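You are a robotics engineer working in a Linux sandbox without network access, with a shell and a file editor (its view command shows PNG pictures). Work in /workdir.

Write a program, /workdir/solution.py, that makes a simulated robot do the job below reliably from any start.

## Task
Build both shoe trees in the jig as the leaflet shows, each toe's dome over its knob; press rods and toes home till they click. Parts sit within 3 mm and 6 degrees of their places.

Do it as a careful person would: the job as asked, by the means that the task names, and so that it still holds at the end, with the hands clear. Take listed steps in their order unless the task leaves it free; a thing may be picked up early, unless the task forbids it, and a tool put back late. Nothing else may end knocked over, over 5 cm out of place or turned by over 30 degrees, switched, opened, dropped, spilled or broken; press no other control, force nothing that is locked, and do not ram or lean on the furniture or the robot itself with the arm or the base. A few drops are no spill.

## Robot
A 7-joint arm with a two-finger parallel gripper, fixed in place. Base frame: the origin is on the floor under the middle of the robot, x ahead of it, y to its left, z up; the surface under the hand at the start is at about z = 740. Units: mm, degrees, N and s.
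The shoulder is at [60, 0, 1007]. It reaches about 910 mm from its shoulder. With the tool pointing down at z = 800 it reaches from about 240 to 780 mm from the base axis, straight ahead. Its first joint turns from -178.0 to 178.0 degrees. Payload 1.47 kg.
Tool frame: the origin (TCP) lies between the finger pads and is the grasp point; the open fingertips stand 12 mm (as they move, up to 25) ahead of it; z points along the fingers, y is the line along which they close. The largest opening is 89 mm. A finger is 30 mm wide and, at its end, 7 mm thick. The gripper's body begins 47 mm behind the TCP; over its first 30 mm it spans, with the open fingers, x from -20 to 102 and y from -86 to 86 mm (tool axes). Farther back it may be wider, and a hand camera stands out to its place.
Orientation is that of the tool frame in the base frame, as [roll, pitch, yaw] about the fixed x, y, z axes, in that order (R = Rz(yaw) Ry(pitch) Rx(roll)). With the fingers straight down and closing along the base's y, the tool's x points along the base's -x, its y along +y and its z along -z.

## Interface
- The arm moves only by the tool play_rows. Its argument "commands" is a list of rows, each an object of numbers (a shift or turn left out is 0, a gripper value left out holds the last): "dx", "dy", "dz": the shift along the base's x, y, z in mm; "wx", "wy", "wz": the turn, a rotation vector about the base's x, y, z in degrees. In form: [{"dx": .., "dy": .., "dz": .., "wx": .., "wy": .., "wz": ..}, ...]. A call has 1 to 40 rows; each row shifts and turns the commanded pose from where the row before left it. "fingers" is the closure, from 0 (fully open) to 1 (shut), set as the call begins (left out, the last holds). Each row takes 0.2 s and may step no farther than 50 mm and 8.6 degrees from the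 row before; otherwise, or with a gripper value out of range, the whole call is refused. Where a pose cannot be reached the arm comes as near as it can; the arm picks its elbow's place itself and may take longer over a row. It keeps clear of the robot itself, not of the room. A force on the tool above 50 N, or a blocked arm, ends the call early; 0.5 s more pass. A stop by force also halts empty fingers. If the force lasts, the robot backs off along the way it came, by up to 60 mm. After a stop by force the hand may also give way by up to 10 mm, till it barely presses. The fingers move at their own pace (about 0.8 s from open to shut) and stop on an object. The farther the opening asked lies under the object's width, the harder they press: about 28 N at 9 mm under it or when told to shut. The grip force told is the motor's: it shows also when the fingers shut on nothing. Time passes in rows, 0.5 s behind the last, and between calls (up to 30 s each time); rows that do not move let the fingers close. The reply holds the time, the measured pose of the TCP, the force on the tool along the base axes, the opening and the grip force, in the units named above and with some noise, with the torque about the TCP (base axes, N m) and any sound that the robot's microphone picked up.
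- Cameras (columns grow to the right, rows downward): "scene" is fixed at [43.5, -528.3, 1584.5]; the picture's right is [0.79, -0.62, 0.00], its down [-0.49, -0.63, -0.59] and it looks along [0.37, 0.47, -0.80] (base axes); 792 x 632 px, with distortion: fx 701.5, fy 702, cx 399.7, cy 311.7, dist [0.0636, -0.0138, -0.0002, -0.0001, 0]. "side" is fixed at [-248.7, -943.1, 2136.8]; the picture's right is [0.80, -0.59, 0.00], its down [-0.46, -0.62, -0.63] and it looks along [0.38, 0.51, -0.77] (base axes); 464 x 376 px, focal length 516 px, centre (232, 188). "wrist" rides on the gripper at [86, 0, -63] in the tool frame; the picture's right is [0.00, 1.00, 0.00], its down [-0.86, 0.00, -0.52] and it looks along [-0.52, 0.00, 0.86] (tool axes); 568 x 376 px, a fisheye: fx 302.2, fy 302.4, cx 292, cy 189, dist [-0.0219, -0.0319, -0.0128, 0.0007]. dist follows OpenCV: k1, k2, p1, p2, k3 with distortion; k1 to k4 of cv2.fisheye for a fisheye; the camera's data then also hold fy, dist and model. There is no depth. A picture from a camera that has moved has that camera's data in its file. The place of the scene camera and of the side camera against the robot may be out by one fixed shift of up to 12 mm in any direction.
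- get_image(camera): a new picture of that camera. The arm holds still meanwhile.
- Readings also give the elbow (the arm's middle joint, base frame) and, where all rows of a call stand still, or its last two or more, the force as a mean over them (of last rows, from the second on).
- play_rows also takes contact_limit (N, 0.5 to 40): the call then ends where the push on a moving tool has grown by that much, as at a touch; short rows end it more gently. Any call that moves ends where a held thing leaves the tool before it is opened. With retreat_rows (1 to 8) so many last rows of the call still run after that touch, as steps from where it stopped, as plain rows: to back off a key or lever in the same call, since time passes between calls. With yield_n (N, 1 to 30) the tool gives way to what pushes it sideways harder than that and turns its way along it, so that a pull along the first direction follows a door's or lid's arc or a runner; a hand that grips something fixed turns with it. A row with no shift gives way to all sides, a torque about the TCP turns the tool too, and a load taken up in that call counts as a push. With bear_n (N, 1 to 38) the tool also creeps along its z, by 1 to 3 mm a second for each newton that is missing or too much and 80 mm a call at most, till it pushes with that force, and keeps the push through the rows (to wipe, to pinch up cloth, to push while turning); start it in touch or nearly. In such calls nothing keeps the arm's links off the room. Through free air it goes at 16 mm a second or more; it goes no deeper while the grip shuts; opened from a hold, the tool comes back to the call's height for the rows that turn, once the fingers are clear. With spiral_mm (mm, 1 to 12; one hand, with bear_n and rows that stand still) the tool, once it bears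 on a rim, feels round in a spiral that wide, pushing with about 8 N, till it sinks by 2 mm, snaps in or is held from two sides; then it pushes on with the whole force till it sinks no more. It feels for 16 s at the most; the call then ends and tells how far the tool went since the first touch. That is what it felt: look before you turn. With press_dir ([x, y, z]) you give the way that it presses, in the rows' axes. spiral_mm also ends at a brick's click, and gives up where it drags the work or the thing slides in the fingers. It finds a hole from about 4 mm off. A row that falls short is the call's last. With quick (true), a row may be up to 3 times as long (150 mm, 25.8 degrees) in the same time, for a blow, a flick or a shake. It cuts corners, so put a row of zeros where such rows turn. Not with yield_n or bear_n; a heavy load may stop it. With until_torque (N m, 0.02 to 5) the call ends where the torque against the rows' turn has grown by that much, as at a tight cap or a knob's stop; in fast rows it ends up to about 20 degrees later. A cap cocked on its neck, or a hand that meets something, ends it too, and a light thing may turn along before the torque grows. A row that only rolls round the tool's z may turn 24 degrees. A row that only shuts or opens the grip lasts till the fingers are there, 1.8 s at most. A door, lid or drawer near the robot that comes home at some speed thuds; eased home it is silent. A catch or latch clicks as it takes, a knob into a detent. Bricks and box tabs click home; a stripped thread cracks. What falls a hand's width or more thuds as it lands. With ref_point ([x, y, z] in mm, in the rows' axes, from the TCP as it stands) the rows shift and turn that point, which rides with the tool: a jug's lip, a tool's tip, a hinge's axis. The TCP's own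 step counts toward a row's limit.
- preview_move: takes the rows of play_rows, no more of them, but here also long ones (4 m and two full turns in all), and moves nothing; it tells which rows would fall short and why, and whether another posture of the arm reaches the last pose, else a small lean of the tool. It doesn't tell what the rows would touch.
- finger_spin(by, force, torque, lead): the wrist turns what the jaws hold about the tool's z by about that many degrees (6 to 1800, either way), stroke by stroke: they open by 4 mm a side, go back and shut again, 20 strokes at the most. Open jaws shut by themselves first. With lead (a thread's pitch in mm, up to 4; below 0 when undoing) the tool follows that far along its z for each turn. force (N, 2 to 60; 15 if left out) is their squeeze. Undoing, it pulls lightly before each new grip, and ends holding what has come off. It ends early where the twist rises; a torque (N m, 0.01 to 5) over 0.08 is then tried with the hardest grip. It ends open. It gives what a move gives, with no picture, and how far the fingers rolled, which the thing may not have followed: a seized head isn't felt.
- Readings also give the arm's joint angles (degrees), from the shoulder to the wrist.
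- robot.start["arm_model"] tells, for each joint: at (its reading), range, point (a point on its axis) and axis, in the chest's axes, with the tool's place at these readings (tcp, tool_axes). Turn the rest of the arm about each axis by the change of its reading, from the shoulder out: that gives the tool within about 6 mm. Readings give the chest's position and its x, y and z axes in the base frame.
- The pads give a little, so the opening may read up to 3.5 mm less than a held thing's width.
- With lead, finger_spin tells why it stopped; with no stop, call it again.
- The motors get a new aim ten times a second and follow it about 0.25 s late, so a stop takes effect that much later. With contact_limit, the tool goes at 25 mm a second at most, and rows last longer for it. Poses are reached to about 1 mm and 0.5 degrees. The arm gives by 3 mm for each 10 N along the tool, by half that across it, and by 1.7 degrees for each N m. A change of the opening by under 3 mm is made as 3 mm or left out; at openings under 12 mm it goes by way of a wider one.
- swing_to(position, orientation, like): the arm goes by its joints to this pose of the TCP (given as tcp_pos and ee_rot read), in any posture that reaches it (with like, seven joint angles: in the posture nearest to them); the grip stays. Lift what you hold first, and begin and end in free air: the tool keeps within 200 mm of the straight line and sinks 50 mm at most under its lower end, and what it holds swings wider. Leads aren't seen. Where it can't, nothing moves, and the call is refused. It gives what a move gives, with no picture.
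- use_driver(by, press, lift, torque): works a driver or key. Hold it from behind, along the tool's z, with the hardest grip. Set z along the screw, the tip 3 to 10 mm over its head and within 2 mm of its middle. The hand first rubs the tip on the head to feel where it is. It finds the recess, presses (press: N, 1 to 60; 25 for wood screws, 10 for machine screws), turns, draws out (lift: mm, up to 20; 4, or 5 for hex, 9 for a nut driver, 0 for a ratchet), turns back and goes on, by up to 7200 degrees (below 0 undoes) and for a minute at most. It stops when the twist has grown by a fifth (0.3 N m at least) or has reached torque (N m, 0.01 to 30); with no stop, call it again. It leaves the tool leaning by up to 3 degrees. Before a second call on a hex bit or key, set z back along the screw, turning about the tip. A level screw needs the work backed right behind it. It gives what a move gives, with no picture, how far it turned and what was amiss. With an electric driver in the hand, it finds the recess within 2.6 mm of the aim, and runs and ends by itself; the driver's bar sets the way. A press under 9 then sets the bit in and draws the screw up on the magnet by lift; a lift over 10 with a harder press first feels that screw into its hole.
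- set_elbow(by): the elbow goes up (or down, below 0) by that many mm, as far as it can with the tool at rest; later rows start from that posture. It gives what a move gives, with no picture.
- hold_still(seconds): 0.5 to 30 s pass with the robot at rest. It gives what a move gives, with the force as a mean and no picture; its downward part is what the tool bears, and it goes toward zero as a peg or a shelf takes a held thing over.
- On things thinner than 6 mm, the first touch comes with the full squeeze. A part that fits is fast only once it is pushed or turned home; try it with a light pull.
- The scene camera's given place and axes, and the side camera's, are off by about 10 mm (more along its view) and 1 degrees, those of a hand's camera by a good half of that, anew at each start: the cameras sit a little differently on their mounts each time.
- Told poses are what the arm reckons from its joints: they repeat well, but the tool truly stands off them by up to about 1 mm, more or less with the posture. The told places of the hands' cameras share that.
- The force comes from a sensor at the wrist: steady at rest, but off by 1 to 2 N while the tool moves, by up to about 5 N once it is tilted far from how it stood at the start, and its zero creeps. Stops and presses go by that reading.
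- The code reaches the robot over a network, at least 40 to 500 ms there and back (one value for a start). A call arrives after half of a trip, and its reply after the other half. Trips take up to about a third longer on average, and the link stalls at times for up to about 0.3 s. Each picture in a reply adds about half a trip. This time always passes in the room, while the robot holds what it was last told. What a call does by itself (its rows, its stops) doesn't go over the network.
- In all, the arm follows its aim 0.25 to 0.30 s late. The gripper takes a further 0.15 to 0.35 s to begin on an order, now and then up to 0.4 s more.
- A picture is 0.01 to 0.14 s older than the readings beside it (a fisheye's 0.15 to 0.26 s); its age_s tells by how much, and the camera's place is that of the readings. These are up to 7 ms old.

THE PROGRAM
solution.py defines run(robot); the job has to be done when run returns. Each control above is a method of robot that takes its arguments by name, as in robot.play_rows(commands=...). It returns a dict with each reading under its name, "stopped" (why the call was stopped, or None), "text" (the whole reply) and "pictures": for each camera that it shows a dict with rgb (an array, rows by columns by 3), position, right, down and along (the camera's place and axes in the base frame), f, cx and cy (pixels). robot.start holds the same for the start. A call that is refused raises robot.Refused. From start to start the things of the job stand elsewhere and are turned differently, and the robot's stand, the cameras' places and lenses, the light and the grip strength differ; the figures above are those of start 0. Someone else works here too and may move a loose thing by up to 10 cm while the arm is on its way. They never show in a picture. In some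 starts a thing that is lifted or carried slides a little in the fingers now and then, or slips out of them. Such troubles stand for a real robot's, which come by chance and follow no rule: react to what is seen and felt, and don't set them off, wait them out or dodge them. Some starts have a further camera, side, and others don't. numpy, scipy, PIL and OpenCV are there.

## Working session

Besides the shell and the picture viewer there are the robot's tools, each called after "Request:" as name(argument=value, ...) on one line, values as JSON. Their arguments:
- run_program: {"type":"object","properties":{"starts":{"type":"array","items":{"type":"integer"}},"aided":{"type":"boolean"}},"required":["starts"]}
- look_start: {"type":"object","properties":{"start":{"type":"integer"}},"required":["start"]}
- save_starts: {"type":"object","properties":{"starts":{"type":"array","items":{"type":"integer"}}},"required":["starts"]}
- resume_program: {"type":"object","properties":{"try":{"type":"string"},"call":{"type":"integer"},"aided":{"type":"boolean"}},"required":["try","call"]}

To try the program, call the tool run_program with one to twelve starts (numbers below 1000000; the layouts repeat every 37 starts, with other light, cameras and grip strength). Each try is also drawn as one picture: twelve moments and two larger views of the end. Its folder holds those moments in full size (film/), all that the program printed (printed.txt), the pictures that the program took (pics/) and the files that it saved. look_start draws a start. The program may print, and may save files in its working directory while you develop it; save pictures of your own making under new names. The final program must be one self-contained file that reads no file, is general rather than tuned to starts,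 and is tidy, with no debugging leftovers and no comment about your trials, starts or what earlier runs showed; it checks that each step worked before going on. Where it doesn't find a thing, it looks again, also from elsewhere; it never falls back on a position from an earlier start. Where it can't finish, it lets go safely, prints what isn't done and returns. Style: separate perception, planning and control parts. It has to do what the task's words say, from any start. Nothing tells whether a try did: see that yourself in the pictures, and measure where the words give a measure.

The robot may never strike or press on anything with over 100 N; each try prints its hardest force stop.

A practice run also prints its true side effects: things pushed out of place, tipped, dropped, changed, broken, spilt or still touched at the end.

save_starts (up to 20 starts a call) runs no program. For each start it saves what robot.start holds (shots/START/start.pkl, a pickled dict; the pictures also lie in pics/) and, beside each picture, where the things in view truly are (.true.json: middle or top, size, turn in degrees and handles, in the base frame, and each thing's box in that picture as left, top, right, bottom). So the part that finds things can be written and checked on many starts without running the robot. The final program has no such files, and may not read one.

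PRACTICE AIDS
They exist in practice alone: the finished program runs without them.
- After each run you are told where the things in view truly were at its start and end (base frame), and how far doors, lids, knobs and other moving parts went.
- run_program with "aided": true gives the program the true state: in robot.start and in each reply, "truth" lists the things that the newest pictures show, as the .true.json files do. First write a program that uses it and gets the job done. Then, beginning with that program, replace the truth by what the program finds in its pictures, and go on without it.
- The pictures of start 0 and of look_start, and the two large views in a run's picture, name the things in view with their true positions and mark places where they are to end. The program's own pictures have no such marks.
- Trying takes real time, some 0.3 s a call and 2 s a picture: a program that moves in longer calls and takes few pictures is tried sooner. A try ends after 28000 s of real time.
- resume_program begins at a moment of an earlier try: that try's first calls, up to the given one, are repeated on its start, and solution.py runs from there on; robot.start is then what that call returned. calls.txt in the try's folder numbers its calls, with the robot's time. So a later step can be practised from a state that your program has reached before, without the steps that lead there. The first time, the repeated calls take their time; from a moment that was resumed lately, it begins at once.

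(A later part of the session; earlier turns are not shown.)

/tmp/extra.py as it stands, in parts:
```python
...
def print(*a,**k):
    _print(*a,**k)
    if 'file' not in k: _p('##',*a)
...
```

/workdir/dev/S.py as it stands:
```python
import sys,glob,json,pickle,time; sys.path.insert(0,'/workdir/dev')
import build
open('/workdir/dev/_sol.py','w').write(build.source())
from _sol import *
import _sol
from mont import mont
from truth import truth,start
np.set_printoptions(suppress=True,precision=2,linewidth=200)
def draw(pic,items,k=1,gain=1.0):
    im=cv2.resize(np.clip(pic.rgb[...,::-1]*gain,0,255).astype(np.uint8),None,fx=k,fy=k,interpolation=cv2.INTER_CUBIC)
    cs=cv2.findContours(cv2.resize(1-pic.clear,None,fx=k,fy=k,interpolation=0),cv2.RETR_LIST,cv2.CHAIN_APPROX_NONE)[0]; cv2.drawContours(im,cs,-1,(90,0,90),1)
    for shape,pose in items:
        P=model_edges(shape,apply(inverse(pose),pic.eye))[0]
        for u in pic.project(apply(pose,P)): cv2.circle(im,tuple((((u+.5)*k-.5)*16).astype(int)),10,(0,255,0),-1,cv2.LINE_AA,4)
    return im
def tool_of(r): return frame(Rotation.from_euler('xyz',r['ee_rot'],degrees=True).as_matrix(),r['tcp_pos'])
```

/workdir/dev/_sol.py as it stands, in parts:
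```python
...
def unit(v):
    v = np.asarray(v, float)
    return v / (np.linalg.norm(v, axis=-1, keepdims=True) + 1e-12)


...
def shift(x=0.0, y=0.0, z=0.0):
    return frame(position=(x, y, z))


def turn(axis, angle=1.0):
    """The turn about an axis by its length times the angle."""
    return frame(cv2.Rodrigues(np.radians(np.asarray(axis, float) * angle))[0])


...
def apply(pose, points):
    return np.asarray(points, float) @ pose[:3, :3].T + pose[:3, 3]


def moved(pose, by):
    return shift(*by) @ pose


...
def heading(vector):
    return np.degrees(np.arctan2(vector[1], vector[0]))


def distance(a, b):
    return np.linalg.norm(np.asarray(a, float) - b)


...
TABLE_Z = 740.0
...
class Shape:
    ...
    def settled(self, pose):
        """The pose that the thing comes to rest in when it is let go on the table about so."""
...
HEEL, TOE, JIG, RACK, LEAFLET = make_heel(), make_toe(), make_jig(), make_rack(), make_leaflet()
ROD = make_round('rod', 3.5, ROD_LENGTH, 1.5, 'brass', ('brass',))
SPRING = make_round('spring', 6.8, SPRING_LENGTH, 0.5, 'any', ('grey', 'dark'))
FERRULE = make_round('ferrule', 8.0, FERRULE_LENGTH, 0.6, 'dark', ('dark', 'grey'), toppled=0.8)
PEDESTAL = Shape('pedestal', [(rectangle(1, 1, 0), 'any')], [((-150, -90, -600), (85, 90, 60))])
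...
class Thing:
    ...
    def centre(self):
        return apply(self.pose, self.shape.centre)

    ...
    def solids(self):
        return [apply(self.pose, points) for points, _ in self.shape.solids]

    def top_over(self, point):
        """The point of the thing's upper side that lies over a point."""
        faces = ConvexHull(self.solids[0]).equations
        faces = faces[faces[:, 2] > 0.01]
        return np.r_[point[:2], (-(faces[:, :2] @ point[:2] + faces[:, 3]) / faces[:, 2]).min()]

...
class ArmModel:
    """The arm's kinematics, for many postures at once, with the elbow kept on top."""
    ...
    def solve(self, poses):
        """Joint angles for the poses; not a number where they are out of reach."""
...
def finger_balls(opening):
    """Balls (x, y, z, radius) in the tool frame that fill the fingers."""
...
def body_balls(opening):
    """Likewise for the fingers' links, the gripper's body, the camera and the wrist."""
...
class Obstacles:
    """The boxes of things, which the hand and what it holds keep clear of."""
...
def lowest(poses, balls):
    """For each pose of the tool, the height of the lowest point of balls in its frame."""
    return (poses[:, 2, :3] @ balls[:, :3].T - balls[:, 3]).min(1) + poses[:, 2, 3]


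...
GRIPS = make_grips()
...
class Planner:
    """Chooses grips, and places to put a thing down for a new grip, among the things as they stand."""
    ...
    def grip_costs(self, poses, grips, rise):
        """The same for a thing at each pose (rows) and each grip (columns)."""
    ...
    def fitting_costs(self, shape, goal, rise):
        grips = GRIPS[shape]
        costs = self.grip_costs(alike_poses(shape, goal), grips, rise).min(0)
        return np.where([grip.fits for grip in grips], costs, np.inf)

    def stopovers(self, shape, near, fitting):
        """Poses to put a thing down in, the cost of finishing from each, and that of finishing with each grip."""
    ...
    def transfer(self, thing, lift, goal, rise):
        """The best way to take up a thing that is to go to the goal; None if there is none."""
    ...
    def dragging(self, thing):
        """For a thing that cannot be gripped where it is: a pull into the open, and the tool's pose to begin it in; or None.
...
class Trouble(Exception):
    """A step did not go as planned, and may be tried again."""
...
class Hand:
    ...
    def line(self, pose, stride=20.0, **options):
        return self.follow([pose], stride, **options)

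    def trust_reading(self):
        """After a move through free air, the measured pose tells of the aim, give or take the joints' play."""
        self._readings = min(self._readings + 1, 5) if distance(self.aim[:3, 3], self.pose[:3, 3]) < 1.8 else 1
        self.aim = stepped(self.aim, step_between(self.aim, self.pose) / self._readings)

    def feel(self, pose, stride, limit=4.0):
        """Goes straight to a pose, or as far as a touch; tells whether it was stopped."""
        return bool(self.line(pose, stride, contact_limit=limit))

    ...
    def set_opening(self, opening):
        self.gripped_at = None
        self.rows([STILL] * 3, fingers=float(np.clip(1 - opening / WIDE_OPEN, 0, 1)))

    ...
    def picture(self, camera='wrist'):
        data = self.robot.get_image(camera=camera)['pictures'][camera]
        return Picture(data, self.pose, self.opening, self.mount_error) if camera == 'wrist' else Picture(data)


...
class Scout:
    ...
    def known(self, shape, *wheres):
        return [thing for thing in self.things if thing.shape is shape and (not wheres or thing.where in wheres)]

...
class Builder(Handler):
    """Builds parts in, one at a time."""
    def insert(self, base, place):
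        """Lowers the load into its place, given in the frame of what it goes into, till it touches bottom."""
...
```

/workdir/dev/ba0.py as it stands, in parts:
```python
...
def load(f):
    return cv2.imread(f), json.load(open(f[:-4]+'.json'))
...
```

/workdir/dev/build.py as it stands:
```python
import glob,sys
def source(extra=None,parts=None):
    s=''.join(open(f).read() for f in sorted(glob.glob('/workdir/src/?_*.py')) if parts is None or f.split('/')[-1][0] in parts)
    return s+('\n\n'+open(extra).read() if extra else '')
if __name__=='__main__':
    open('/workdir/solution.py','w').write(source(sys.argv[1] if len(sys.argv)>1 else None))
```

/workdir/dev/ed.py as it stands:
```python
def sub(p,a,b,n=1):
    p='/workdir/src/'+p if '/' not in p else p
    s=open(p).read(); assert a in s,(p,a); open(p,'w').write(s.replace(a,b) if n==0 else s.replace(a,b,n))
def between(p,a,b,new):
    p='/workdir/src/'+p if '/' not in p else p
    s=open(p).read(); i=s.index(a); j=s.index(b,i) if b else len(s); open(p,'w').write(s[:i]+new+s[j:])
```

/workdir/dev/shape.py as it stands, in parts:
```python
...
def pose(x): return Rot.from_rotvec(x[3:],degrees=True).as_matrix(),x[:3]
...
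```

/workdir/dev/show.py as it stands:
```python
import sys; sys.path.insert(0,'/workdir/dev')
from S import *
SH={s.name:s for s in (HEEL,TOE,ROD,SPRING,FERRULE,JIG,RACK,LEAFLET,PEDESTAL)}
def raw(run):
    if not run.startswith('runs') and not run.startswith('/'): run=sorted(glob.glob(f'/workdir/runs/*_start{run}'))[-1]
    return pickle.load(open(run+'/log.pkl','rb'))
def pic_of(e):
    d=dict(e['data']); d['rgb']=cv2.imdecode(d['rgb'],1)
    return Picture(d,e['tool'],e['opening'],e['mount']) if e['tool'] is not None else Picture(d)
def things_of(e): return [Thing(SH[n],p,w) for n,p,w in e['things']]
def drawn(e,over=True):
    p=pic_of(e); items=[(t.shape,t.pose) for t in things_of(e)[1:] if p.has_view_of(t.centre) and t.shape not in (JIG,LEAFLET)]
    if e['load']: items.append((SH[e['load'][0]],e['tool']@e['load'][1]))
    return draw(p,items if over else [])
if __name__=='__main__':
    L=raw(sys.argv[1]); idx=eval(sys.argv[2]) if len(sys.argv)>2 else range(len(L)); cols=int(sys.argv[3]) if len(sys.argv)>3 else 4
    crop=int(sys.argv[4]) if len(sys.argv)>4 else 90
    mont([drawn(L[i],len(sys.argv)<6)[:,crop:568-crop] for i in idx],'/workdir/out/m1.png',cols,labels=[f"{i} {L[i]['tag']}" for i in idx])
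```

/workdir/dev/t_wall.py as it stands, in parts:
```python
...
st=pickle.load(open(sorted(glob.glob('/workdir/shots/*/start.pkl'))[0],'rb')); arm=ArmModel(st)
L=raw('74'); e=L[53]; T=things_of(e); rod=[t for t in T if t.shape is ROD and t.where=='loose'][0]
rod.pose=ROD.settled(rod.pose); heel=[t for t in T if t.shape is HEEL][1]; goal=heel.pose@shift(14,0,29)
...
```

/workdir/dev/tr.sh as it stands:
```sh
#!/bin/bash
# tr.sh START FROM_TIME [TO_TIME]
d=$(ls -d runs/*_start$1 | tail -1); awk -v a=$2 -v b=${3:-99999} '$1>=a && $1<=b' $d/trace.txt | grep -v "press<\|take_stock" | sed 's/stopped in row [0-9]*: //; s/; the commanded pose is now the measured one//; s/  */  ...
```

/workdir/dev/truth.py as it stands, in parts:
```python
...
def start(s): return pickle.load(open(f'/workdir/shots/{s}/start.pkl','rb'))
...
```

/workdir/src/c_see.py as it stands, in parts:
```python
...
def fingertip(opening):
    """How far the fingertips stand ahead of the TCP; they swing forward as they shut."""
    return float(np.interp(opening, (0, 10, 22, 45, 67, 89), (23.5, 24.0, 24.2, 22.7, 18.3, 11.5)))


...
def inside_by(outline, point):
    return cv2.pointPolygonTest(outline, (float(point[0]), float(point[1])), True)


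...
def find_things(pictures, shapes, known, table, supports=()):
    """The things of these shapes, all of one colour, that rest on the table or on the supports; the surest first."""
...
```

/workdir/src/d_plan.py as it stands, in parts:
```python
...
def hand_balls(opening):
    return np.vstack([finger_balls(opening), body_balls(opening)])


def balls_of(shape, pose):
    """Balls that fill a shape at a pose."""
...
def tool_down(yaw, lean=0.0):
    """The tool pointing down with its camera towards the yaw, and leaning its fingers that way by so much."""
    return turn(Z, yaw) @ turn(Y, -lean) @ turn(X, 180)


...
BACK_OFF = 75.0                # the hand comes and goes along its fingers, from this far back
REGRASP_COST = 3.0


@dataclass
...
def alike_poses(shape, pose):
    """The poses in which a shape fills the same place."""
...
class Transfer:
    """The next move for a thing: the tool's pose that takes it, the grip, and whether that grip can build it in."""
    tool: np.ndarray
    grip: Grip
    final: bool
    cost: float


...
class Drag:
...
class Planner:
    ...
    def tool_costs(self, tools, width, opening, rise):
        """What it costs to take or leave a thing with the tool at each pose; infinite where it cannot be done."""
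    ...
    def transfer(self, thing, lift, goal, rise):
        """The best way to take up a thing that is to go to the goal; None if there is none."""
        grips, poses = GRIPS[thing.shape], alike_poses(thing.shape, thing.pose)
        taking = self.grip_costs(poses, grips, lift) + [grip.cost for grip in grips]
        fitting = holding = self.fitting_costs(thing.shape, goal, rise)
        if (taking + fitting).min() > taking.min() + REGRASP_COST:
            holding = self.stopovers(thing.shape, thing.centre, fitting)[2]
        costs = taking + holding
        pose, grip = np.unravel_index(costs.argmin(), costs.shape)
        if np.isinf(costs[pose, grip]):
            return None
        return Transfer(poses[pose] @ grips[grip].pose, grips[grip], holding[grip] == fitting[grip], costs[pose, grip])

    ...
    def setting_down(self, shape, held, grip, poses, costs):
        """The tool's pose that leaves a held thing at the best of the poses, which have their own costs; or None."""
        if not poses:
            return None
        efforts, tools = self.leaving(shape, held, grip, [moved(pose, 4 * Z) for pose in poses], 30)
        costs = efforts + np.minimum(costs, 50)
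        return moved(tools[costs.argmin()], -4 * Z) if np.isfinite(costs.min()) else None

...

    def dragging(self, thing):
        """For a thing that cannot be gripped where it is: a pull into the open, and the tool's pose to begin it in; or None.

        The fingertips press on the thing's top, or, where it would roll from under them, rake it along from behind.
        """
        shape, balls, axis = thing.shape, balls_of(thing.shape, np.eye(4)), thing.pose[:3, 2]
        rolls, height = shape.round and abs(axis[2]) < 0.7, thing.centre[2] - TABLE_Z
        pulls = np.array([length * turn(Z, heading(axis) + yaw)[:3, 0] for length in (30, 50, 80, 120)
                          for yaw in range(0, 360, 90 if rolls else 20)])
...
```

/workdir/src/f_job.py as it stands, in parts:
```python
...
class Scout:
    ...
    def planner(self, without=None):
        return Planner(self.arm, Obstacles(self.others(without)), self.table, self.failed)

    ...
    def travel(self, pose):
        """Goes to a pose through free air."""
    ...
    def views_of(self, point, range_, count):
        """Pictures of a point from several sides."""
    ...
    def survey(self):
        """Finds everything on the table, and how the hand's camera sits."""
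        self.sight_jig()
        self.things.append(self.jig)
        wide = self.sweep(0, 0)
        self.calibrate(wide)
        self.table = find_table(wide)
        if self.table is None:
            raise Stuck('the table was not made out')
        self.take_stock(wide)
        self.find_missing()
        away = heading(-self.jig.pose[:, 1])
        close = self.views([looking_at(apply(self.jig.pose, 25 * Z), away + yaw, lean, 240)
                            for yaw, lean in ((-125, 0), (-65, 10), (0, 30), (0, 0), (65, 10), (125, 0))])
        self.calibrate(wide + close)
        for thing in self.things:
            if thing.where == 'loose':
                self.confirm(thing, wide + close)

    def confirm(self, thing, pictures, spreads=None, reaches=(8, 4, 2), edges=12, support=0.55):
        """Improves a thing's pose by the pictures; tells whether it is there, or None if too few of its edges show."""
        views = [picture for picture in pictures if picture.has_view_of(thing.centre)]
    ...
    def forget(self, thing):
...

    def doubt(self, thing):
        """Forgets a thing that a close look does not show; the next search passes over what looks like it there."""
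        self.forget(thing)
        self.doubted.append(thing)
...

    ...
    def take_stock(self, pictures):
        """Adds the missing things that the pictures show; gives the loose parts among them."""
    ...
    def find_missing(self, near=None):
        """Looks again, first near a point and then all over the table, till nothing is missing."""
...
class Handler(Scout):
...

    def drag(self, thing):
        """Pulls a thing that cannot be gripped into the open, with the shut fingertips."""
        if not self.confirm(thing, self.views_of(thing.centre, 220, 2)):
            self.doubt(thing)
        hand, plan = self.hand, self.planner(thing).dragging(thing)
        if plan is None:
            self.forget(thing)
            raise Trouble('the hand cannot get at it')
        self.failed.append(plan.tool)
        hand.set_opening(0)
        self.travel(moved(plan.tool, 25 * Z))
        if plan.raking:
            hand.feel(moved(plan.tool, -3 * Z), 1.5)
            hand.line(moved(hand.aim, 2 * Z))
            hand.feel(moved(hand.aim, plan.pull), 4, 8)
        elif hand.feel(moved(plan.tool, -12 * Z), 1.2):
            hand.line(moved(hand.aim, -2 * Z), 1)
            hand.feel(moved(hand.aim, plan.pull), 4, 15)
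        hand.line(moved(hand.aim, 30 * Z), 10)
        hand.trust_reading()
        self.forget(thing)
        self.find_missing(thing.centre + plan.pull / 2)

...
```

```bash
cd /workdir && W=170 dev/tr.sh 96 690 790 | grep -v "confirm<search\|truth-est" | head -40; python3 dev/show.py 96 "[89,90,91,92,93,94,95,96]" 4 120
```

```text
694 #89 confirm<is_seen toe [ 0.2 0.1 0.7 0.2 -0.1 0.1 -0.2] 0.94 305
696 set_opening<press_home [ 517.2 342.9 1042.2] F [-0.1 -0.4 0.4] w 0.0 
703 feel<press_home [ 518.9 343.1 1034.9] F [-0.1 -0.5 1.1] w 0.0 TOUCH 
715 drag toe [166.3 771.8 753.5]
728 #91 confirm<drag toe [ 0.1 -0.3 0.2 -0.2 -1.3 -0.1 -0. ] 0.96 509
736 set_opening<drag [203.8 741.7 871.5] F [ 0.2 -0.3 0.1] w 0.0 
757 explain toe [149.9 841.4 754.9] [ 0.1 -1. -0.2] 0.99
762 drag toe [149.9 841.4 754.9]
765 #95 confirm<drag toe [-0.4 0.1 -0.1 0.1 0.3 0.1 -0.1] 1.0 244
772 set_opening<drag [145.2 793. 872.8] F [ 0.1 -0.2 0.4] w 0.0 
780 feel<drag [144.5 842.8 807.9] F [ 0.2 -0.8 1.4] w 0.0 TOUCH 
```

View /workdir/runs/030_start96/film.png

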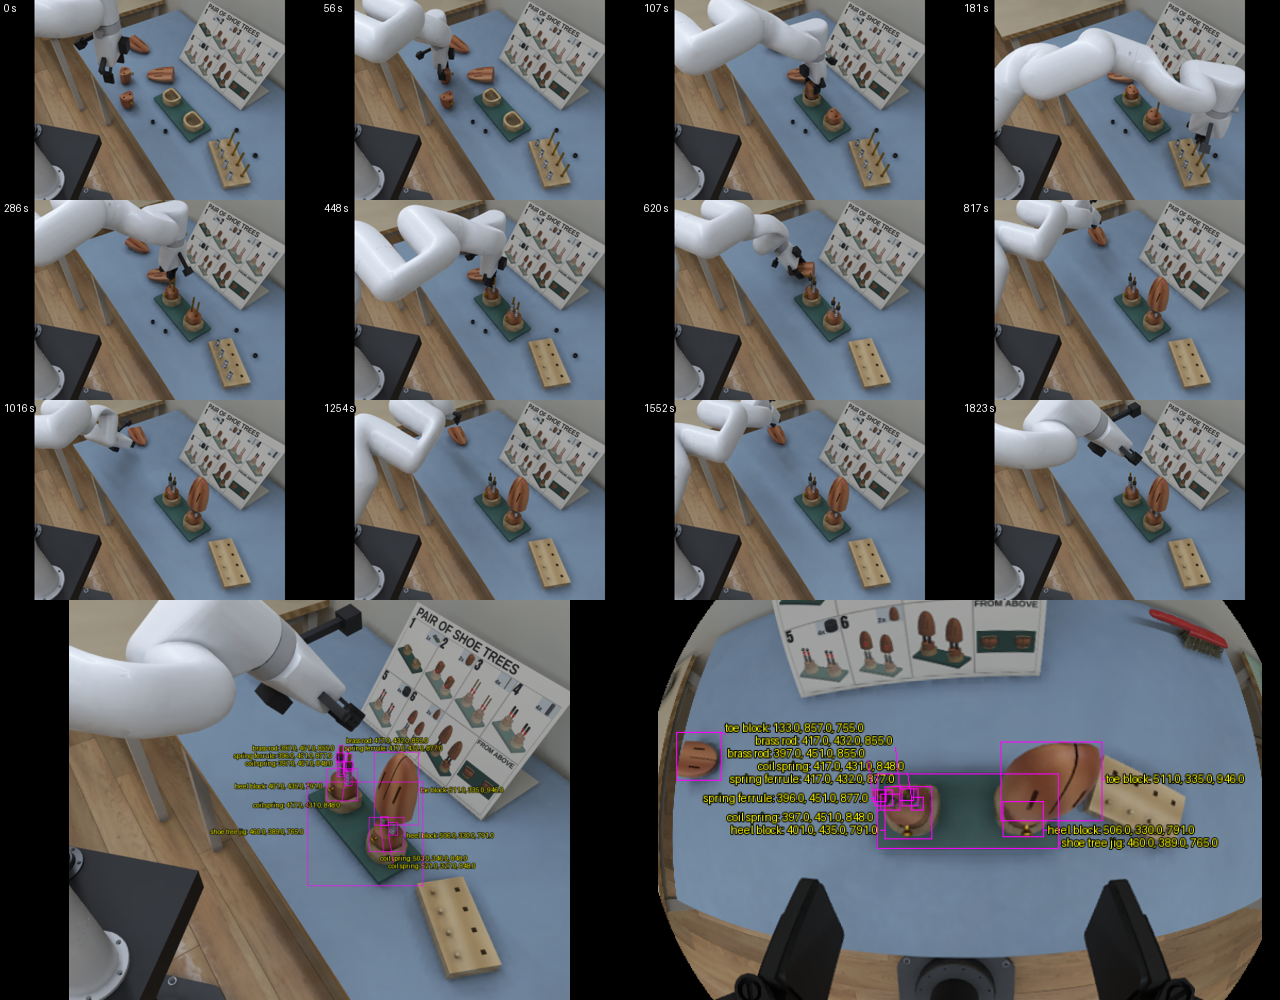

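```bash
cd /workdir && head -c 600 runs/030_start96/calls.txt; echo; awk '{print}' runs/030_start96/calls.txt | grep -n "" | sed -n '365,400p' | cut -c1-220; cat > /tmp/t2.py <<'EOF'
import sys; sys.path.insert(0,'/workdir/dev')
from show import *
st=pickle.load(open(sorted(glob.glob('/workdir/shots/*/start.pkl'))[0],'rb')); arm=ArmModel(st)
L=raw('96')
for i in (90,94):
    e=L[i]; T=things_of(e); toe=[t for t in T if t.shape is TOE and t.where=='loose'][0]
    heel=[t for t in T if t.shape is HEEL][1]; goal=heel.pose@shift(0,0,57)
    P=Planner(arm,Obstacles([t for t in T if t is not toe]),e['table'],[])
    print(toe.centre,'axis',toe.pose[:3,2],'radial',unit(toe.centre-arm.shoulder),inside_by(e['table'],toe.centre))
    G=GRIPS[TOE]; tools=np.array([toe.pose@g.pose for g in G])
    print('taking',np.isfinite(P.grip_costs(toe.pose[None],G,30)).sum())
    for g,t in zip(G,tools):
        f=np.vstack([finger_balls(g.width),finger_balls(g.opening)]); lf=lowest(t[None],f)[0]-740; lb=lowest(t[None],body_balls(g.opening))[0]-740
        w=distance(t[:3,3]-247*t[:3,2],arm.shoulder)
        if t[2,2]<0.1 and w<735 and lb>0 and lf>-4: print('  ',g.width,t[:3,2],'x',t[:3,0],'lf %.1f lb %.0f w %.0f'%(lf,lb,w),arm.solve(t[None])[0].round())
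    d=P.dragging(toe); print(d and (d.pull,d.tool))
EOF
python3 /tmp/t2.py
```

```text
1 1.6 s play_rows
2 4.9 s swing_to
3 8.1 s play_rows
4 8.2 s get_image
5 9.4 s swing_to
6 11.7 s play_rows
7 11.7 s get_image
8 14.0 s play_rows
9 14.1 s get_image
10 15.4 s swing_to
11 17.6 s play_rows
12 17.7 s get_image
13 18.9 s swing_to
14 21.1 s play_rows
15 21.1 s get_image
16 29.6 s play_rows
17 29.6 s get_image
18 32.5 s play_rows
19 32.6 s get_image
20 35.7 s play_rows
21 35.7 s get_image
22 37.8 s play_rows
23 37.9 s get_image
24 40.8 s play_rows
25 40.9 s get_image
26 41.9 s swing_to
27 44.8 s play_rows
28 44.8 s get_image
29 48.3 s play_rows
30 51.0 s play_rows
31 51.0 s get_image
365:365 690.3 s play_rows
366:366 691.9 s play_rows
367:367 693.7 s play_rows
368:368 693.8 s get_image
369:369 696.0 s play_rows
370:370 697.4 s swing_to
371:371 698.6 s play_rows
372:372 700.6 s play_rows
373:373 703.4 s play_rows
374:374 704.4 s play_rows
375:375 705.2 s play_rows
376:376 706.0 s play_rows
377:377 706.8 s play_rows
378:378 707.6 s play_rows
379:379 708.4 s play_rows
380:380 709.2 s play_rows
381:381 710.0 s play_rows
382:382 710.8 s play_rows
383:383 712.8 s play_rows
384:384 715.0 s play_rows
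385:385 722.4 s play_rows
386:386 724.4 s play_rows
387:387 724.5 s get_image
388:388 725.6 s swing_to
389:389 728.4 s play_rows
390:390 728.5 s get_image
391:391 736.1 s play_rows
392:392 737.4 s swing_to
393:393 739.1 s play_rows
394:394 746.3 s play_rows
395:395 748.1 s play_rows
396:396 750.5 s play_rows
397:397 752.7 s play_rows
398:398 752.8 s get_image
399:399 754.1 s swing_to
400:400 756.9 s play_rows
[166.33 771.75 753.48] axis [ 0.88 -0.42 -0.24] radial [ 0.13  0.94 -0.31] 212.1213270429206
taking 2
   77 [-0.37  0.35 -0.86] x [ 0.81 -0.34 -0.48] lf 5.6 lb 27 w 717 [nan nan nan nan nan nan nan]
   77 [-0.14  0.26 -0.96] x [ 0.88 -0.42 -0.24] lf 7.9 lb 45 w 730 [nan nan nan nan nan nan nan]
   77 [-0.14  0.26 -0.96] x [-0.88  0.42  0.24] lf 7.9 lb 45 w 730 [nan nan nan nan nan nan nan]
   77 [-0.37  0.35 -0.86] x [-0.81  0.34  0.48] lf 5.6 lb 40 w 717 [nan nan nan nan nan nan nan]
   77 [-0.56  0.43 -0.71] x [-0.69  0.23  0.69] lf 4.3 lb 33 w 715 [nan nan nan nan nan nan nan]
   77 [-0.31  0.46 -0.83] x [ 0.82 -0.31 -0.48] lf 0.1 lb 25 w 690 [79. 67.  0. 55. 37. 40. 79.]
   77 [-0.09  0.36 -0.93] x [ 0.88 -0.42 -0.24] lf 2.2 lb 36 w 702 [ 82.  68.   0.  49.  11.  43. 103.]
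   77 [ 0.14  0.24 -0.96] x [ 0.87 -0.5   0.01] lf 5.0 lb 39 w 725 [nan nan nan nan nan nan nan]
   77 [ 0.14  0.24 -0.96] x [-0.87  0.5  -0.01] lf 5.0 lb 39 w 725 [nan nan nan nan nan nan nan]
   77 [-0.09  0.36 -0.93] x [-0.88  0.42  0.24] lf 2.2 lb 36 w 702 [ 82.  68.   0.  49.  11.  43. -77.]
   77 [-0.31  0.46 -0.83] x [-0.82  0.31  0.48] lf 0.1 lb 31 w 690 [  79.   67.    0.   55.   37.   40. -101.]
   77 [-0.51  0.52 -0.68] x [-0.71  0.18  0.68] lf -0.9 lb 25 w 691 [  76.   69.    0.   52.   59.   47. -119.]
   77 [-0.04  0.44 -0.89] x [ 0.88 -0.42 -0.24] lf -2.3 lb 29 w 680 [ 83.  64.   0.  61.  10.  30. 103.]
   77 [ 0.19  0.32 -0.93] x [ 0.86 -0.52 -0.  ] lf 0.4 lb 32 w 705 [ 86.  69.   0.  48. -14.  44. 126.]
   77 [ 0.19  0.32 -0.93] x [-0.86  0.52  0.  ] lf 0.4 lb 32 w 705 [ 86.  69.   0.  47. -14.  44. -54.]
   77 [-0.04  0.44 -0.89] x [-0.88  0.42  0.24] lf -2.3 lb 29 w 680 [ 83.  64.   0.  61.  10.  30. -77.]
(array([ -32.  , -115.66,    0.  ]), array([[ -0.4 ,   0.87,  -0.28, 169.48],
       [  0.71,   0.49,   0.5 , 777.8 ],
       [  0.57,   0.  ,  -0.82, 804.18],
       [  0.  ,   0.  ,   0.  ,   1.  ]]))
[149.89 841.44 754.9 ] axis [ 0.62 -0.75 -0.24] radial [ 0.1   0.95 -0.29] 151.49896172425406
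taking 0
   77 [-0.51  0.69 -0.52] x [-0.36  0.38  0.85] lf 10.4 lb 17 w 726 [nan nan nan nan nan nan nan]
   77 [-0.32  0.63 -0.71] x [-0.53  0.51  0.68] lf 5.2 lb 34 w 723 [nan nan nan nan nan nan nan]
   77 [-0.08  0.54 -0.84] x [ 0.62 -0.63 -0.47] lf 1.1 lb 27 w 733 [nan nan nan nan nan nan nan]
   77 [-0.08  0.54 -0.84] x [-0.62  0.63  0.47] lf 1.1 lb 32 w 733 [nan nan nan nan nan nan nan]
   77 [-0.23  0.69 -0.69] x [-0.58  0.47  0.67] lf 0.0 lb 26 w 706 [nan nan nan nan nan nan nan]
   77 [ 0.   0.6 -0.8] x [ 0.64 -0.62 -0.46] lf -3.2 lb 25 w 718 [nan nan nan nan nan nan nan]
   77 [ 0.   0.6 -0.8] x [-0.64  0.62  0.46] lf -3.2 lb 25 w 718 [nan nan nan nan nan nan nan]
(array([  -1.54, -119.99,    0.  ]), array([[  0.33,   0.86,   0.39, 145.4 ],
       [  0.55,  -0.51,   0.66, 842.64],
       [  0.77,   0.  ,  -0.64, 805.77],
       [  0.  ,   0.  ,   0.  ,   1.  ]]))
```

```bash
cd /workdir && cat > /tmp/t3.py <<'EOF'
import sys; sys.path.insert(0,'/workdir/dev')
from show import *
st=pickle.load(open(sorted(glob.glob('/workdir/shots/*/start.pkl'))[0],'rb')); arm=ArmModel(st)
L=raw('96')
e=L[90]; T=things_of(e); toe=[t for t in T if t.shape is TOE and t.where=='loose'][0]
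heel=[t for t in T if t.shape is HEEL][1]; goal=heel.pose@shift(0,0,57)
P=Planner(arm,Obstacles([t for t in T if t is not toe]),e['table'],[])
G=GRIPS[TOE]; tk=P.grip_costs(toe.pose[None],G,30)[0]; ok=np.flatnonzero(np.isfinite(tk)); print(ok,tk[ok],[G[k].cost for k in ok])
fit=P.fitting_costs(TOE,goal,38.5); print('fitting',np.sort(fit)[:8])
poses,standing,holding=P.stopovers(TOE,toe.centre,fit); print(len(poses),np.sort(standing)[:5],holding[ok])
print(toe.pose.round(3), 'lowest',apply(toe.pose,TOE.points)[:,2].min())
s=TOE.settled(toe.pose); print(s.round(3))
for k in ok: 
    f=np.vstack([finger_balls(G[k].width),finger_balls(G[k].opening)]); print(lowest((toe.pose@G[k].pose)[None],f),lowest((s@G[k].pose)[None],f))
print(P.transfer(toe,30,goal,38.5))
EOF
python3 /tmp/t3.py; W=170 dev/tr.sh 96 0 60 | grep "toe\|cal"; W=170 dev/tr.sh 94 0 60 | grep "toe\|cal";  W=170 dev/tr.sh 94 770 860 | grep -v "confirm<search" | head -20
```

```text
[173 180] [0.44 0.44] [4.0, 4.0]
fitting [0.   0.01 0.02 0.06 0.3  2.62 3.34  inf]
432 [3.63 3.63 3.63 3.63 3.63] [inf inf]
[[ -0.4   -0.27   0.88 111.84]
 [ -0.91  -0.01  -0.42 798.05]
 [  0.12  -0.96  -0.24 771.21]
 [  0.     0.     0.     1.  ]] lowest 736.6758628854766
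[[ -0.4   -0.21   0.89 110.78]
 [ -0.92   0.09  -0.39 796.16]
 [ -0.    -0.97  -0.23 773.45]
 [  0.     0.     0.     1.  ]]
[742.22] [740.56]
[742.22] [740.56]
None
21 cal [-0.4 0.6 11.9 -0.4 0. -0.1] 0.95
21 explain toe [325.5 582.1 753.7] [ 0.1 -1. -0.2] 0.87
21 explain toe [163.1 771.7 754.2] [ 0.1 -1. -0.2] 0.98
45 cal [ 2.2 -3.5 10.2 -0.7 0. -0.1] 0.93
45 #10 confirm<survey toe [ 3.3 0.1 -0.8 -0.5 0.2 0. 0. ] 0.97 239
45 #10 confirm<survey toe [ 3.8 -0.2 1.2 0.3 -0.3 -0.1 -0. ] 0.9 1050
23 cal [ 0.9 0.1 12.1 0.2 -0. 0.1] 0.96
23 explain toe [263.5 611.5 753.3] [ 0.1 -1. -0.2] 0.98
23 explain toe [181.3 409.2 763.2] [-0.2 1. -0.1] 0.88
49 cal [ 3.5 -0.9 10.3 -0.2 0.1 0.1] 0.95
49 #10 confirm<survey toe [ 0.9 -3.7 0.5 -1.4 -0.3 -0.1 0. ] 0.99 731
49 #10 confirm<survey toe [-1.2 -1.6 2.7 -0.7 -2.7 -1.5 0. ] 0.67 758
49 #10 confirm<survey toe [ -1.8 -0.8 2.8 -10.8 3.2 -1. 0.1] 0.66 763
770 feel<insert [448.1 341.5 966.6] F [ 0.8 -0.1 0.1] w 71.7 TOUCH 
770 inserted [-0.1 -1.3 1.3] w 71.7 tilt 0.3
781 #101 confirm<is_seen toe [ 0.1 -0.3 -0. 0.2 -0.1 0.2 -0.2] 0.94 307
781 drag toe [180.1 407.7 765.9]
790 #103 confirm<drag toe [ 1.2 -0.6 -0.3 -1.6 -1.2 2. 0.1] 0.55 518
790 #103 confirm<drag toe [ 2.2 0.5 1.2 -4.5 1.3 -0.5 0. ] 0.53 521
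797 set_opening<drag [183.6 404. 893.2] F [ 0.8 -0.6 -0.1] w 0.0 
808 feel<drag [192. 396.1 802.6] F [0.4 0.1 0.3] w 0.0 TOUCH 
824 explain toe [145.6 447.3 754.6] [ 0.1 -1. -0.2] 0.99
835 explain toe [145.7 447.5 754.9] [ 0.1 -1. -0.2] 0.98
835 approach toe [145.7 447.5 754.9] cost 7.6 final False w 77 z [-0.5 0.2 -0.8]
845 #109 confirm<approach toe [-0.3 -0.4 -0.4 -0.5 -0. 0.3 -0.1] 0.98 339
852 #110 confirm<take toe [-0.1 0. 0.2 0. -0.1 -0.1 0.2] 0.85 242
854 set_opening<grip [143.2 450.7 770.7] F [ 0.9 -0.3 -0.2] w 76.4 
856 truth-est(tool) [-1.2 0. 0.9] tilt 103 103.3
856 #111 inspect<take toe [-0.2 0.3 0.3 0. -0. 0.2 0. ] 0.86 222
856 #111 inspect<take toe [-0.3 0.3 0.4 0.1 -0.1 0.2 0. ] 0.86 221
856 put_down [184.2 572.8 740. ] [-0. -0. 1.] z [ 0.3 0.9 -0.3]
```

```bash
cd /workdir && cp -r src /tmp/src_bak3 && cat > /tmp/e4.py <<'EOF'
import sys; sys.path.insert(0,'/workdir/dev')
from ed import *
sub('d_plan.py',"            holding = self.stopovers(thing.shape, thing.centre, fitting)[2]","            holding = np.minimum(self.stopovers(thing.shape, thing.centre, fitting)[2], LAST_RESORT)")
sub('d_plan.py',"efforts + np.minimum(costs, 50)","efforts + np.minimum(costs, LAST_RESORT)")
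sub('d_plan.py',"REGRASP_COST = 3.0\n","REGRASP_COST = 3.0\nLAST_RESORT = 50.0             # the cost of a move after which no way on is foreseen\n")
sub('d_plan.py',"""    tool: np.ndarray
    pull: np.ndarray
    raking: bool
""",'''    """A pull along the table: the tool's pose to begin in, and the fingers' opening.

    The fingertips rake the thing along from behind, or else press on its top.
    """
    tool: np.ndarray
    opening: float
    pull: np.ndarray
    raking: bool


def rakes(thing, pull):
    """The ways to rake a thing along: the fingertips stand just behind it, and lower than its top."""
    back, opening, own = -unit(pull), 0 if thing.shape.round else 36, Obstacles([thing])
    level = max(TABLE_Z + 1.5, thing.centre[2] - (30 if thing.shape.round else 0))
    gaps = np.arange(0.0, 120.0, 1.5)
    for along, lean in itertools.product((0, -25, 25) if thing.shape is ROD else (0,), (0, 20, 35, 50, 60)):
        point = np.r_[(thing.centre + along * thing.pose[:3, 2])[:2], level]
        tool = moved(tool_down(heading(back), lean), point) @ shift(14, 0, -fingertip(opening))
        tools = np.array([moved(tool, gap * back) for gap in gaps])
        clear = own.room(tools, hand_balls(opening)) > 4
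        if clear.any():
            yield Drag(tools[clear.argmax()], opening, pull - 8 * back, True)


def presses(thing, pull):
    """The ways to take a thing along by pressing on its top; a rod or the like only slides so lengthwise."""
    back, axis = -unit(pull), thing.pose[:3, 2]
    if thing.shape.round and abs(axis[2]) < 0.7 and abs(back @ axis) < 0.5:
        return
    for along in (0, -25, 25, -45, 45) if thing.shape is ROD else (0,):
        point = thing.top_over(thing.centre + along * axis + 0.6 * (thing.centre[2] - TABLE_Z) * back)
        for yaw, (lean, aside) in itertools.product(range(0, 360, 15), ((0, 0), (0, 14), (20, 14), (35, 14))):
            tool = moved(tool_down(heading(back) + yaw, lean), point) @ shift(aside, 0, -fingertip(0))
            yield Drag(tool, 0, pull, False)
''')
between('d_plan.py',"    def dragging(self, thing):",None,'''    def pulls(self, thing):
        """The shifts along the table that bring a thing into the open and into easy reach, the best first."""
        shape, axis = thing.shape, thing.pose[:3, 2]
        yaws = heading(axis) + np.arange(0, 360, 90 if shape.round and abs(axis[2]) < 0.7 else 20)
        pulls = np.array([length * turn(Z, yaw)[:3, 0] for length in (30, 50, 80, 120) for yaw in yaws])
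        ways = np.array([[moved(thing.pose, share * pull) for share in (0, 0.25, 0.5, 0.75, 1)] for pull in pulls])
        room = self.obstacles.room(ways.reshape(-1, 4, 4), balls_of(shape, np.eye(4))).reshape(len(pulls), -1)
        costs = np.array([self.grip_costs(alike_poses(shape, way[-1])[::3], GRIPS[shape], 30).min() for way in ways])
        costs = np.minimum(costs, 12) + np.abs(np.linalg.norm(pulls, axis=1) - 50) / 60 - room[:, -1] / 10
        costs += [np.maximum(0, distance(thing.centre + pull, self.arm.shoulder) - 720) / 30 for pull in pulls]
        return [pulls[k] for k in np.argsort(costs)
                if room[k].min() >= min(room[k, 0] - 1, 3) and inside_by(self.table, thing.centre + pulls[k]) > 70]

    def drag_costs(self, drags):
        """What each of some drags costs, which all have the same opening and pull."""
        if not drags:
            return []
        tools, opening, pull = np.array([drag.tool for drag in drags]), drags[0].opening, drags[0].pull
        return list(sum(self.tool_costs(shift(*share * pull) @ tools, opening, opening, 20) for share in (0, 0.5, 1)))

    def dragging(self, thing):
        """The best way to pull a thing that cannot be gripped where it is into the open; None if there is none."""
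        for pull in self.pulls(thing):
            raking, pressing = list(rakes(thing, pull)), list(presses(thing, pull))
            costs = self.drag_costs(raking) + [cost + 6 for cost in self.drag_costs(pressing)]
            if np.isfinite(min(costs, default=np.inf)):
                return (raking + pressing)[np.argmin(costs)]
        return None
''')
between('f_job.py',"    def drag(self, thing):","        hand.line(moved(hand.aim, 30 * Z), 10)",'''    def drag(self, thing):
        """Pulls a thing that cannot be gripped into the open, with the fingertips."""
        if not self.confirm(thing, self.views_of(thing.centre, 220, 2)):
            self.doubt(thing)
        hand, plan = self.hand, self.planner(thing).dragging(thing)
        if plan is None:
            self.forget(thing)
            raise Trouble('the hand cannot get at it')
        self.failed.append(plan.tool)
        hand.set_opening(plan.opening)
        self.travel(moved(plan.tool, (25 + thing.solids[0][:, 2].max() - thing.centre[2]) * Z))
        if plan.raking:
            hand.feel(moved(plan.tool, -3 * Z), 1.5)
            hand.line(moved(hand.aim, 2 * Z))
            hand.feel(moved(hand.aim, plan.pull), 4, 8)
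            hand.line(moved(hand.aim, -4 * unit(plan.pull)), 4)
        elif hand.feel(moved(plan.tool, -12 * Z), 1.2):
            hand.line(moved(hand.aim, -2 * Z), 1)
            hand.feel(moved(hand.aim, plan.pull), 4, 15)
''')
sub('f_job.py',"""        for thing in self.things:
            if thing.where == 'loose':
                self.confirm(thing, wide + close)
""","""        for thing in self.things:
            if thing.where == 'loose' and self.confirm(thing, wide + close, support=0.75) is False:
                self.forget(thing)
        self.take_stock(wide + close)
        self.find_missing()
""")
EOF
python3 /tmp/e4.py && python3 /tmp/t2.py | grep -A5 "Drag\|array" | head -0; cat > /tmp/t4.py <<'EOF'
import sys; sys.path.insert(0,'/workdir/dev')
from show import *
st=pickle.load(open(sorted(glob.glob('/workdir/shots/*/start.pkl'))[0],'rb')); arm=ArmModel(st)
L=raw('96')
for i in (90,94,183):
    e=L[i]; T=things_of(e); toe=[t for t in T if t.shape is TOE and t.where=='loose'][0]
    heel=[t for t in T if t.shape is HEEL][1]; goal=heel.pose@shift(0,0,57)
    P=Planner(arm,Obstacles([t for t in T if t is not toe]),e['table'],[]); t0=time.time()
    tr=P.transfer(toe,30,goal,38.5); d=P.dragging(toe); print(toe.centre,tr and tr.cost,d and (d.pull,d.raking,d.tool[:3,3],d.tool[:3,2]),time.time()-t0)
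L=raw('94'); e=L[11]; T=things_of(e); pics=[pic_of(dict(L[i],mount=e['mount'])) for i in range(11)]
toe=[t for t in T if t.shape is TOE and t.centre[2]>760][0]; t0=time.time()
print([(t.shape.name,t.centre,t.pose[2,:3]) for t in find_things(pics,[HEEL,TOE],[t for t in T[1:] if t is not toe],e['table'])],time.time()-t0)
EOF
python3 /tmp/t4.py; sed -i "s#raw('74')#raw('runs/028_start74')#" dev/t_wall.py; python3 dev/t_wall.py | cut -c1-250; grep -h "confirm<survey" runs/030_*/trace.txt runs/029_*/trace.txt | awk '{print $4, $(NF-1)}' | awk '$2<0.8' | sort | tr '\n' ';'
```

```text
[166.33 771.75 753.48] 54.43975563251043 (array([ -32.  , -115.66,    0.  ]), False, array([169.48, 777.8 , 804.18]), array([-0.28,  0.5 , -0.82])) 8.470937490463257
[149.89 841.44 754.9 ] None (array([-118.43,  -19.32,    0.  ]), False, array([158.51, 840.88, 804.13]), array([ 0.06,  0.57, -0.82])) 8.165215492248535
[133.03 857.02 754.83] None None 11.258878707885742
[('toe', array([179.47, 407.52, 755.03]), array([ 0.12, -0.97, -0.22]))] 0.7899734973907471
0 [ 409.32 -212.8   743.5 ] room [-1.65] (np.float64(13.7), np.False_, array([ 348.37, -215.47,  765.25]), array([ 0.,  0., -1.])) (array([-79.92,  -3.5 ,   0.  ]), False, array([ 353.11, -218.89,  770.49]), array([-0.,  0., -1.]), array([-0.95, -0.3
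-5 [ 414.31 -212.58  743.5 ] room [-1.88] (np.float64(14.7), np.False_, array([ 353.37, -215.25,  765.25]), array([ 0.,  0., -1.])) (array([-79.92,  -3.5 ,   0.  ]), False, array([ 358.1 , -218.67,  770.49]), array([-0.,  0., -1.]), array([-0.95, -0.
-10 [ 419.31 -212.36  743.5 ] room [-1.76] (np.float64(15.7), np.False_, array([ 358.36, -215.03,  765.25]), array([ 0.,  0., -1.])) (array([-49.95,  -2.19,   0.  ]), False, array([ 372.23, -200.89,  770.49]), array([ 0.,  0., -1.]), array([-0.3 ,  0
-20 [ 429.3  -211.92  743.5 ] room [-1.87] (np.float64(14.9), np.False_, array([ 490.24, -209.25,  765.25]), array([ 0.,  0., -1.])) (array([119.88,   5.26,   0.  ]), False, array([ 481.61, -199.72,  770.49]), array([ 0., -0., -1.]), array([0.68, 0.7
-30 [ 439.29 -211.48  743.5 ] room [-1.62] (np.float64(9.4), np.True_, array([ 484.24, -209.51,  765.25]), array([ 0.,  0., -1.])) (array([119.88,   5.26,   0.  ]), False, array([ 492.47, -219.06,  770.49]), array([-0., -0., -1.]), array([ 0.74, -0.6
rack 0.76;rack 0.78;toe 0.66;toe 0.67;
```

```bash
cd /workdir && cat > /tmp/e5.py <<'EOF'
import sys; sys.path.insert(0,'/workdir/dev')
from ed import *
between('d_plan.py',"def rakes(thing, pull):","def presses(",'''def rakes(thing, pull):
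    """The ways to rake a thing along: the fingertips stand just behind it, and lower than its top."""
    back, opening = -unit(pull), 0 if thing.shape.round else 24
    faces, balls = ConvexHull(np.vstack(thing.solids)).equations, hand_balls(opening)
    level = max(TABLE_Z + 1.5, thing.top_over(thing.centre)[2] - (50 if thing.shape.round else 16))
    for along, lean in itertools.product((0, -25, 25) if thing.shape is ROD else (0,), (0, 20, 35, 50, 60)):
        point = np.r_[(thing.centre + along * thing.pose[:3, 2])[:2], level]
        tool = moved(tool_down(heading(back), lean), point) @ shift(14, 0, -fingertip(opening))
        for gap in np.arange(6, 120, 1.5):
            outside = (apply(moved(tool, gap * back), balls[:, :3]) @ faces[:, :3].T + faces[:, 3]).max(1)
            if (outside - balls[:, 3]).min() > 3:
                yield Drag(moved(tool, gap * back), opening, pull - 6 * back, True)
                break


''')
sub('f_job.py',"self.travel(moved(plan.tool, (25 + thing.solids[0][:, 2].max() - thing.centre[2]) * Z))","self.travel(moved(plan.tool, 30 * Z))")
EOF
python3 /tmp/e5.py && cat >> /tmp/t4.py <<'EOF'
L=raw('96'); e=L[94]; T=things_of(e); toe=[t for t in T if t.shape is TOE and t.where=='loose'][0]
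P=Planner(arm,Obstacles([t for t in T if t is not toe]),e['table'],[])
for pull in P.pulls(toe)[:4]:
    R=list(rakes(toe,pull)); print(pull,[(d.tool[:3,3].round(),round(distance(d.tool[:3,3]-247*d.tool[:3,2],arm.shoulder)),round(lowest(d.tool[None],body_balls(24))[0]-740)) for d in R],P.drag_costs(R))
EOF
python3 /tmp/t4.py
```

```text
[166.33 771.75 753.48] 54.43975563251043 (array([ -33.6 , -121.44,    0.  ]), True, array([181.31, 825.88, 789.35]), array([ 0.15,  0.55, -0.82])) 8.044962882995605
[149.89 841.44 754.9 ] None (array([-118.43,  -19.32,    0.  ]), False, array([158.51, 840.88, 804.13]), array([ 0.06,  0.57, -0.82])) 8.152262210845947
[133.03 857.02 754.83] None None 11.728837490081787
[('toe', array([179.47, 407.52, 755.03]), array([ 0.12, -0.97, -0.22]))] 0.6690361499786377
[  -1.54 -119.99    0.  ] [(array([151., 930., 787.]), 935, 59), (array([151., 923., 790.]), 843, 59), (array([151., 926., 791.]), 790, 55), (array([151., 931., 789.]), 749, 48)] [np.float64(inf), np.float64(inf), np.float64(inf), np.float64(inf)]
[ -42.49 -112.23    0.  ] [(array([177., 913., 787.]), 921, 59), (array([177., 912., 790.]), 838, 59), (array([176., 911., 791.]), 781, 55), (array([177., 914., 789.]), 741, 48)] [np.float64(inf), np.float64(inf), np.float64(inf), np.float64(inf)]
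[  39.59 -113.28    0.  ] [(array([120., 928., 787.]), 931, 59), (array([121., 924., 790.]), 849, 59), (array([120., 926., 791.]), 799, 55), (array([120., 927., 789.]), 761, 48)] [np.float64(inf), np.float64(inf), np.float64(inf), np.float64(inf)]
[ -1.03 -79.99   0.  ] [(array([151., 930., 787.]), 935, 59), (array([151., 923., 790.]), 843, 59), (array([151., 926., 791.]), 790, 55), (array([151., 931., 789.]), 749, 48)] [np.float64(inf), np.float64(inf), np.float64(inf), np.float64(inf)]
```

```bash
cd /workdir && sed -n '400,425p' runs/030_start96/calls.txt | tr '\n' ';'; cp runs/030_start96/log.pkl /tmp/log96.pkl; cat > dev/x_press.py <<'EOF'
def run(robot):
    st=_pk.load(open('/workdir/shots/72/start.pkl','rb')); L=_pk.load(open('/workdir/runs/030_start96/log.pkl','rb')); e=L[95]
    SH={s.name:s for s in (HEEL,TOE,ROD,SPRING,FERRULE,JIG,RACK,LEAFLET,PEDESTAL)}
    robot.start.setdefault('arm_model',st['arm_model']); keep=dict(robot.start); robot.start.update({k:st[k] for k in ('arm_model','chest axes','chest position')})
    b=Builder(robot); b.things=[Thing(SH[n],p,w) for n,p,w in e['things']]; b.table=e['table']; b.jig=b.known(JIG)[0]; b.hand.mount_error=e['mount']; h=b.hand
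    toe=b.known(TOE,'loose')[0]
    def truth():
        h.picture(); tr=_W['last']['truth']; tr=tr['things'] if isinstance(tr,dict) else tr
        return [(t['centre'],t.get('tilt'),t.get('turn')) for t in tr if 'toe' in t['name'] and t['centre'][2]<800]
    back=unit((toe.centre-b.arm.shoulder)*(1,1,0)); h.set_opening(0)
    for lean,off,depth in ((50,9,2),(50,9,5),(50,20,4)):
        point=toe.top_over(toe.centre+off*back); tool=moved(tool_down(heading(back),lean),point)@shift(14,0,-fingertip(0))
        b.travel(moved(tool,25*Z)); h.feel(moved(tool,-12*Z),1.2); print('touch',h.pose[:3,3]-tool[:3,3],h.force)
        h.line(moved(h.aim,-depth*Z),1); print('pressed',h.pose[:3,3]-tool[:3,3],h.force,truth())
        for k in range(6):
            h.line(moved(h.aim,-4*back),2); print('  ',h.pose[:3,3]-tool[:3,3],h.force,truth())
        h.line(moved(h.aim,30*Z),10); h.trust_reading()
        b.confirm(toe,[h.picture()],None,(20,12,8,4,2)); print(toe.centre,truth())
EOF
cat dev/log.py dev/x_press.py > /tmp/extra.py; python3 dev/build.py /tmp/extra.py
```

```text
400 756.9 s play_rows;401 757.0 s get_image;402 759.0 s swing_to;403 761.9 s play_rows;404 761.9 s get_image;405 763.6 s swing_to;406 764.9 s play_rows;407 765.0 s get_image;408 772.4 s play_rows;409 774.4 s play_rows;410 779.6 s play_rows;411 781.2 s play_rows;412 789.4 s play_rows;413 791.2 s play_rows;414 792.4 s swing_to;415 794.5 s play_rows;416 796.6 s play_rows;417 796.7 s get_image;418 798.4 s swing_to;419 801.5 s play_rows;420 801.5 s get_image;421 803.9 s swing_to;422 807.1 s play_rows;423 807.1 s get_image;424 809.0 s swing_to;425 810.2 s play_rows;
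```

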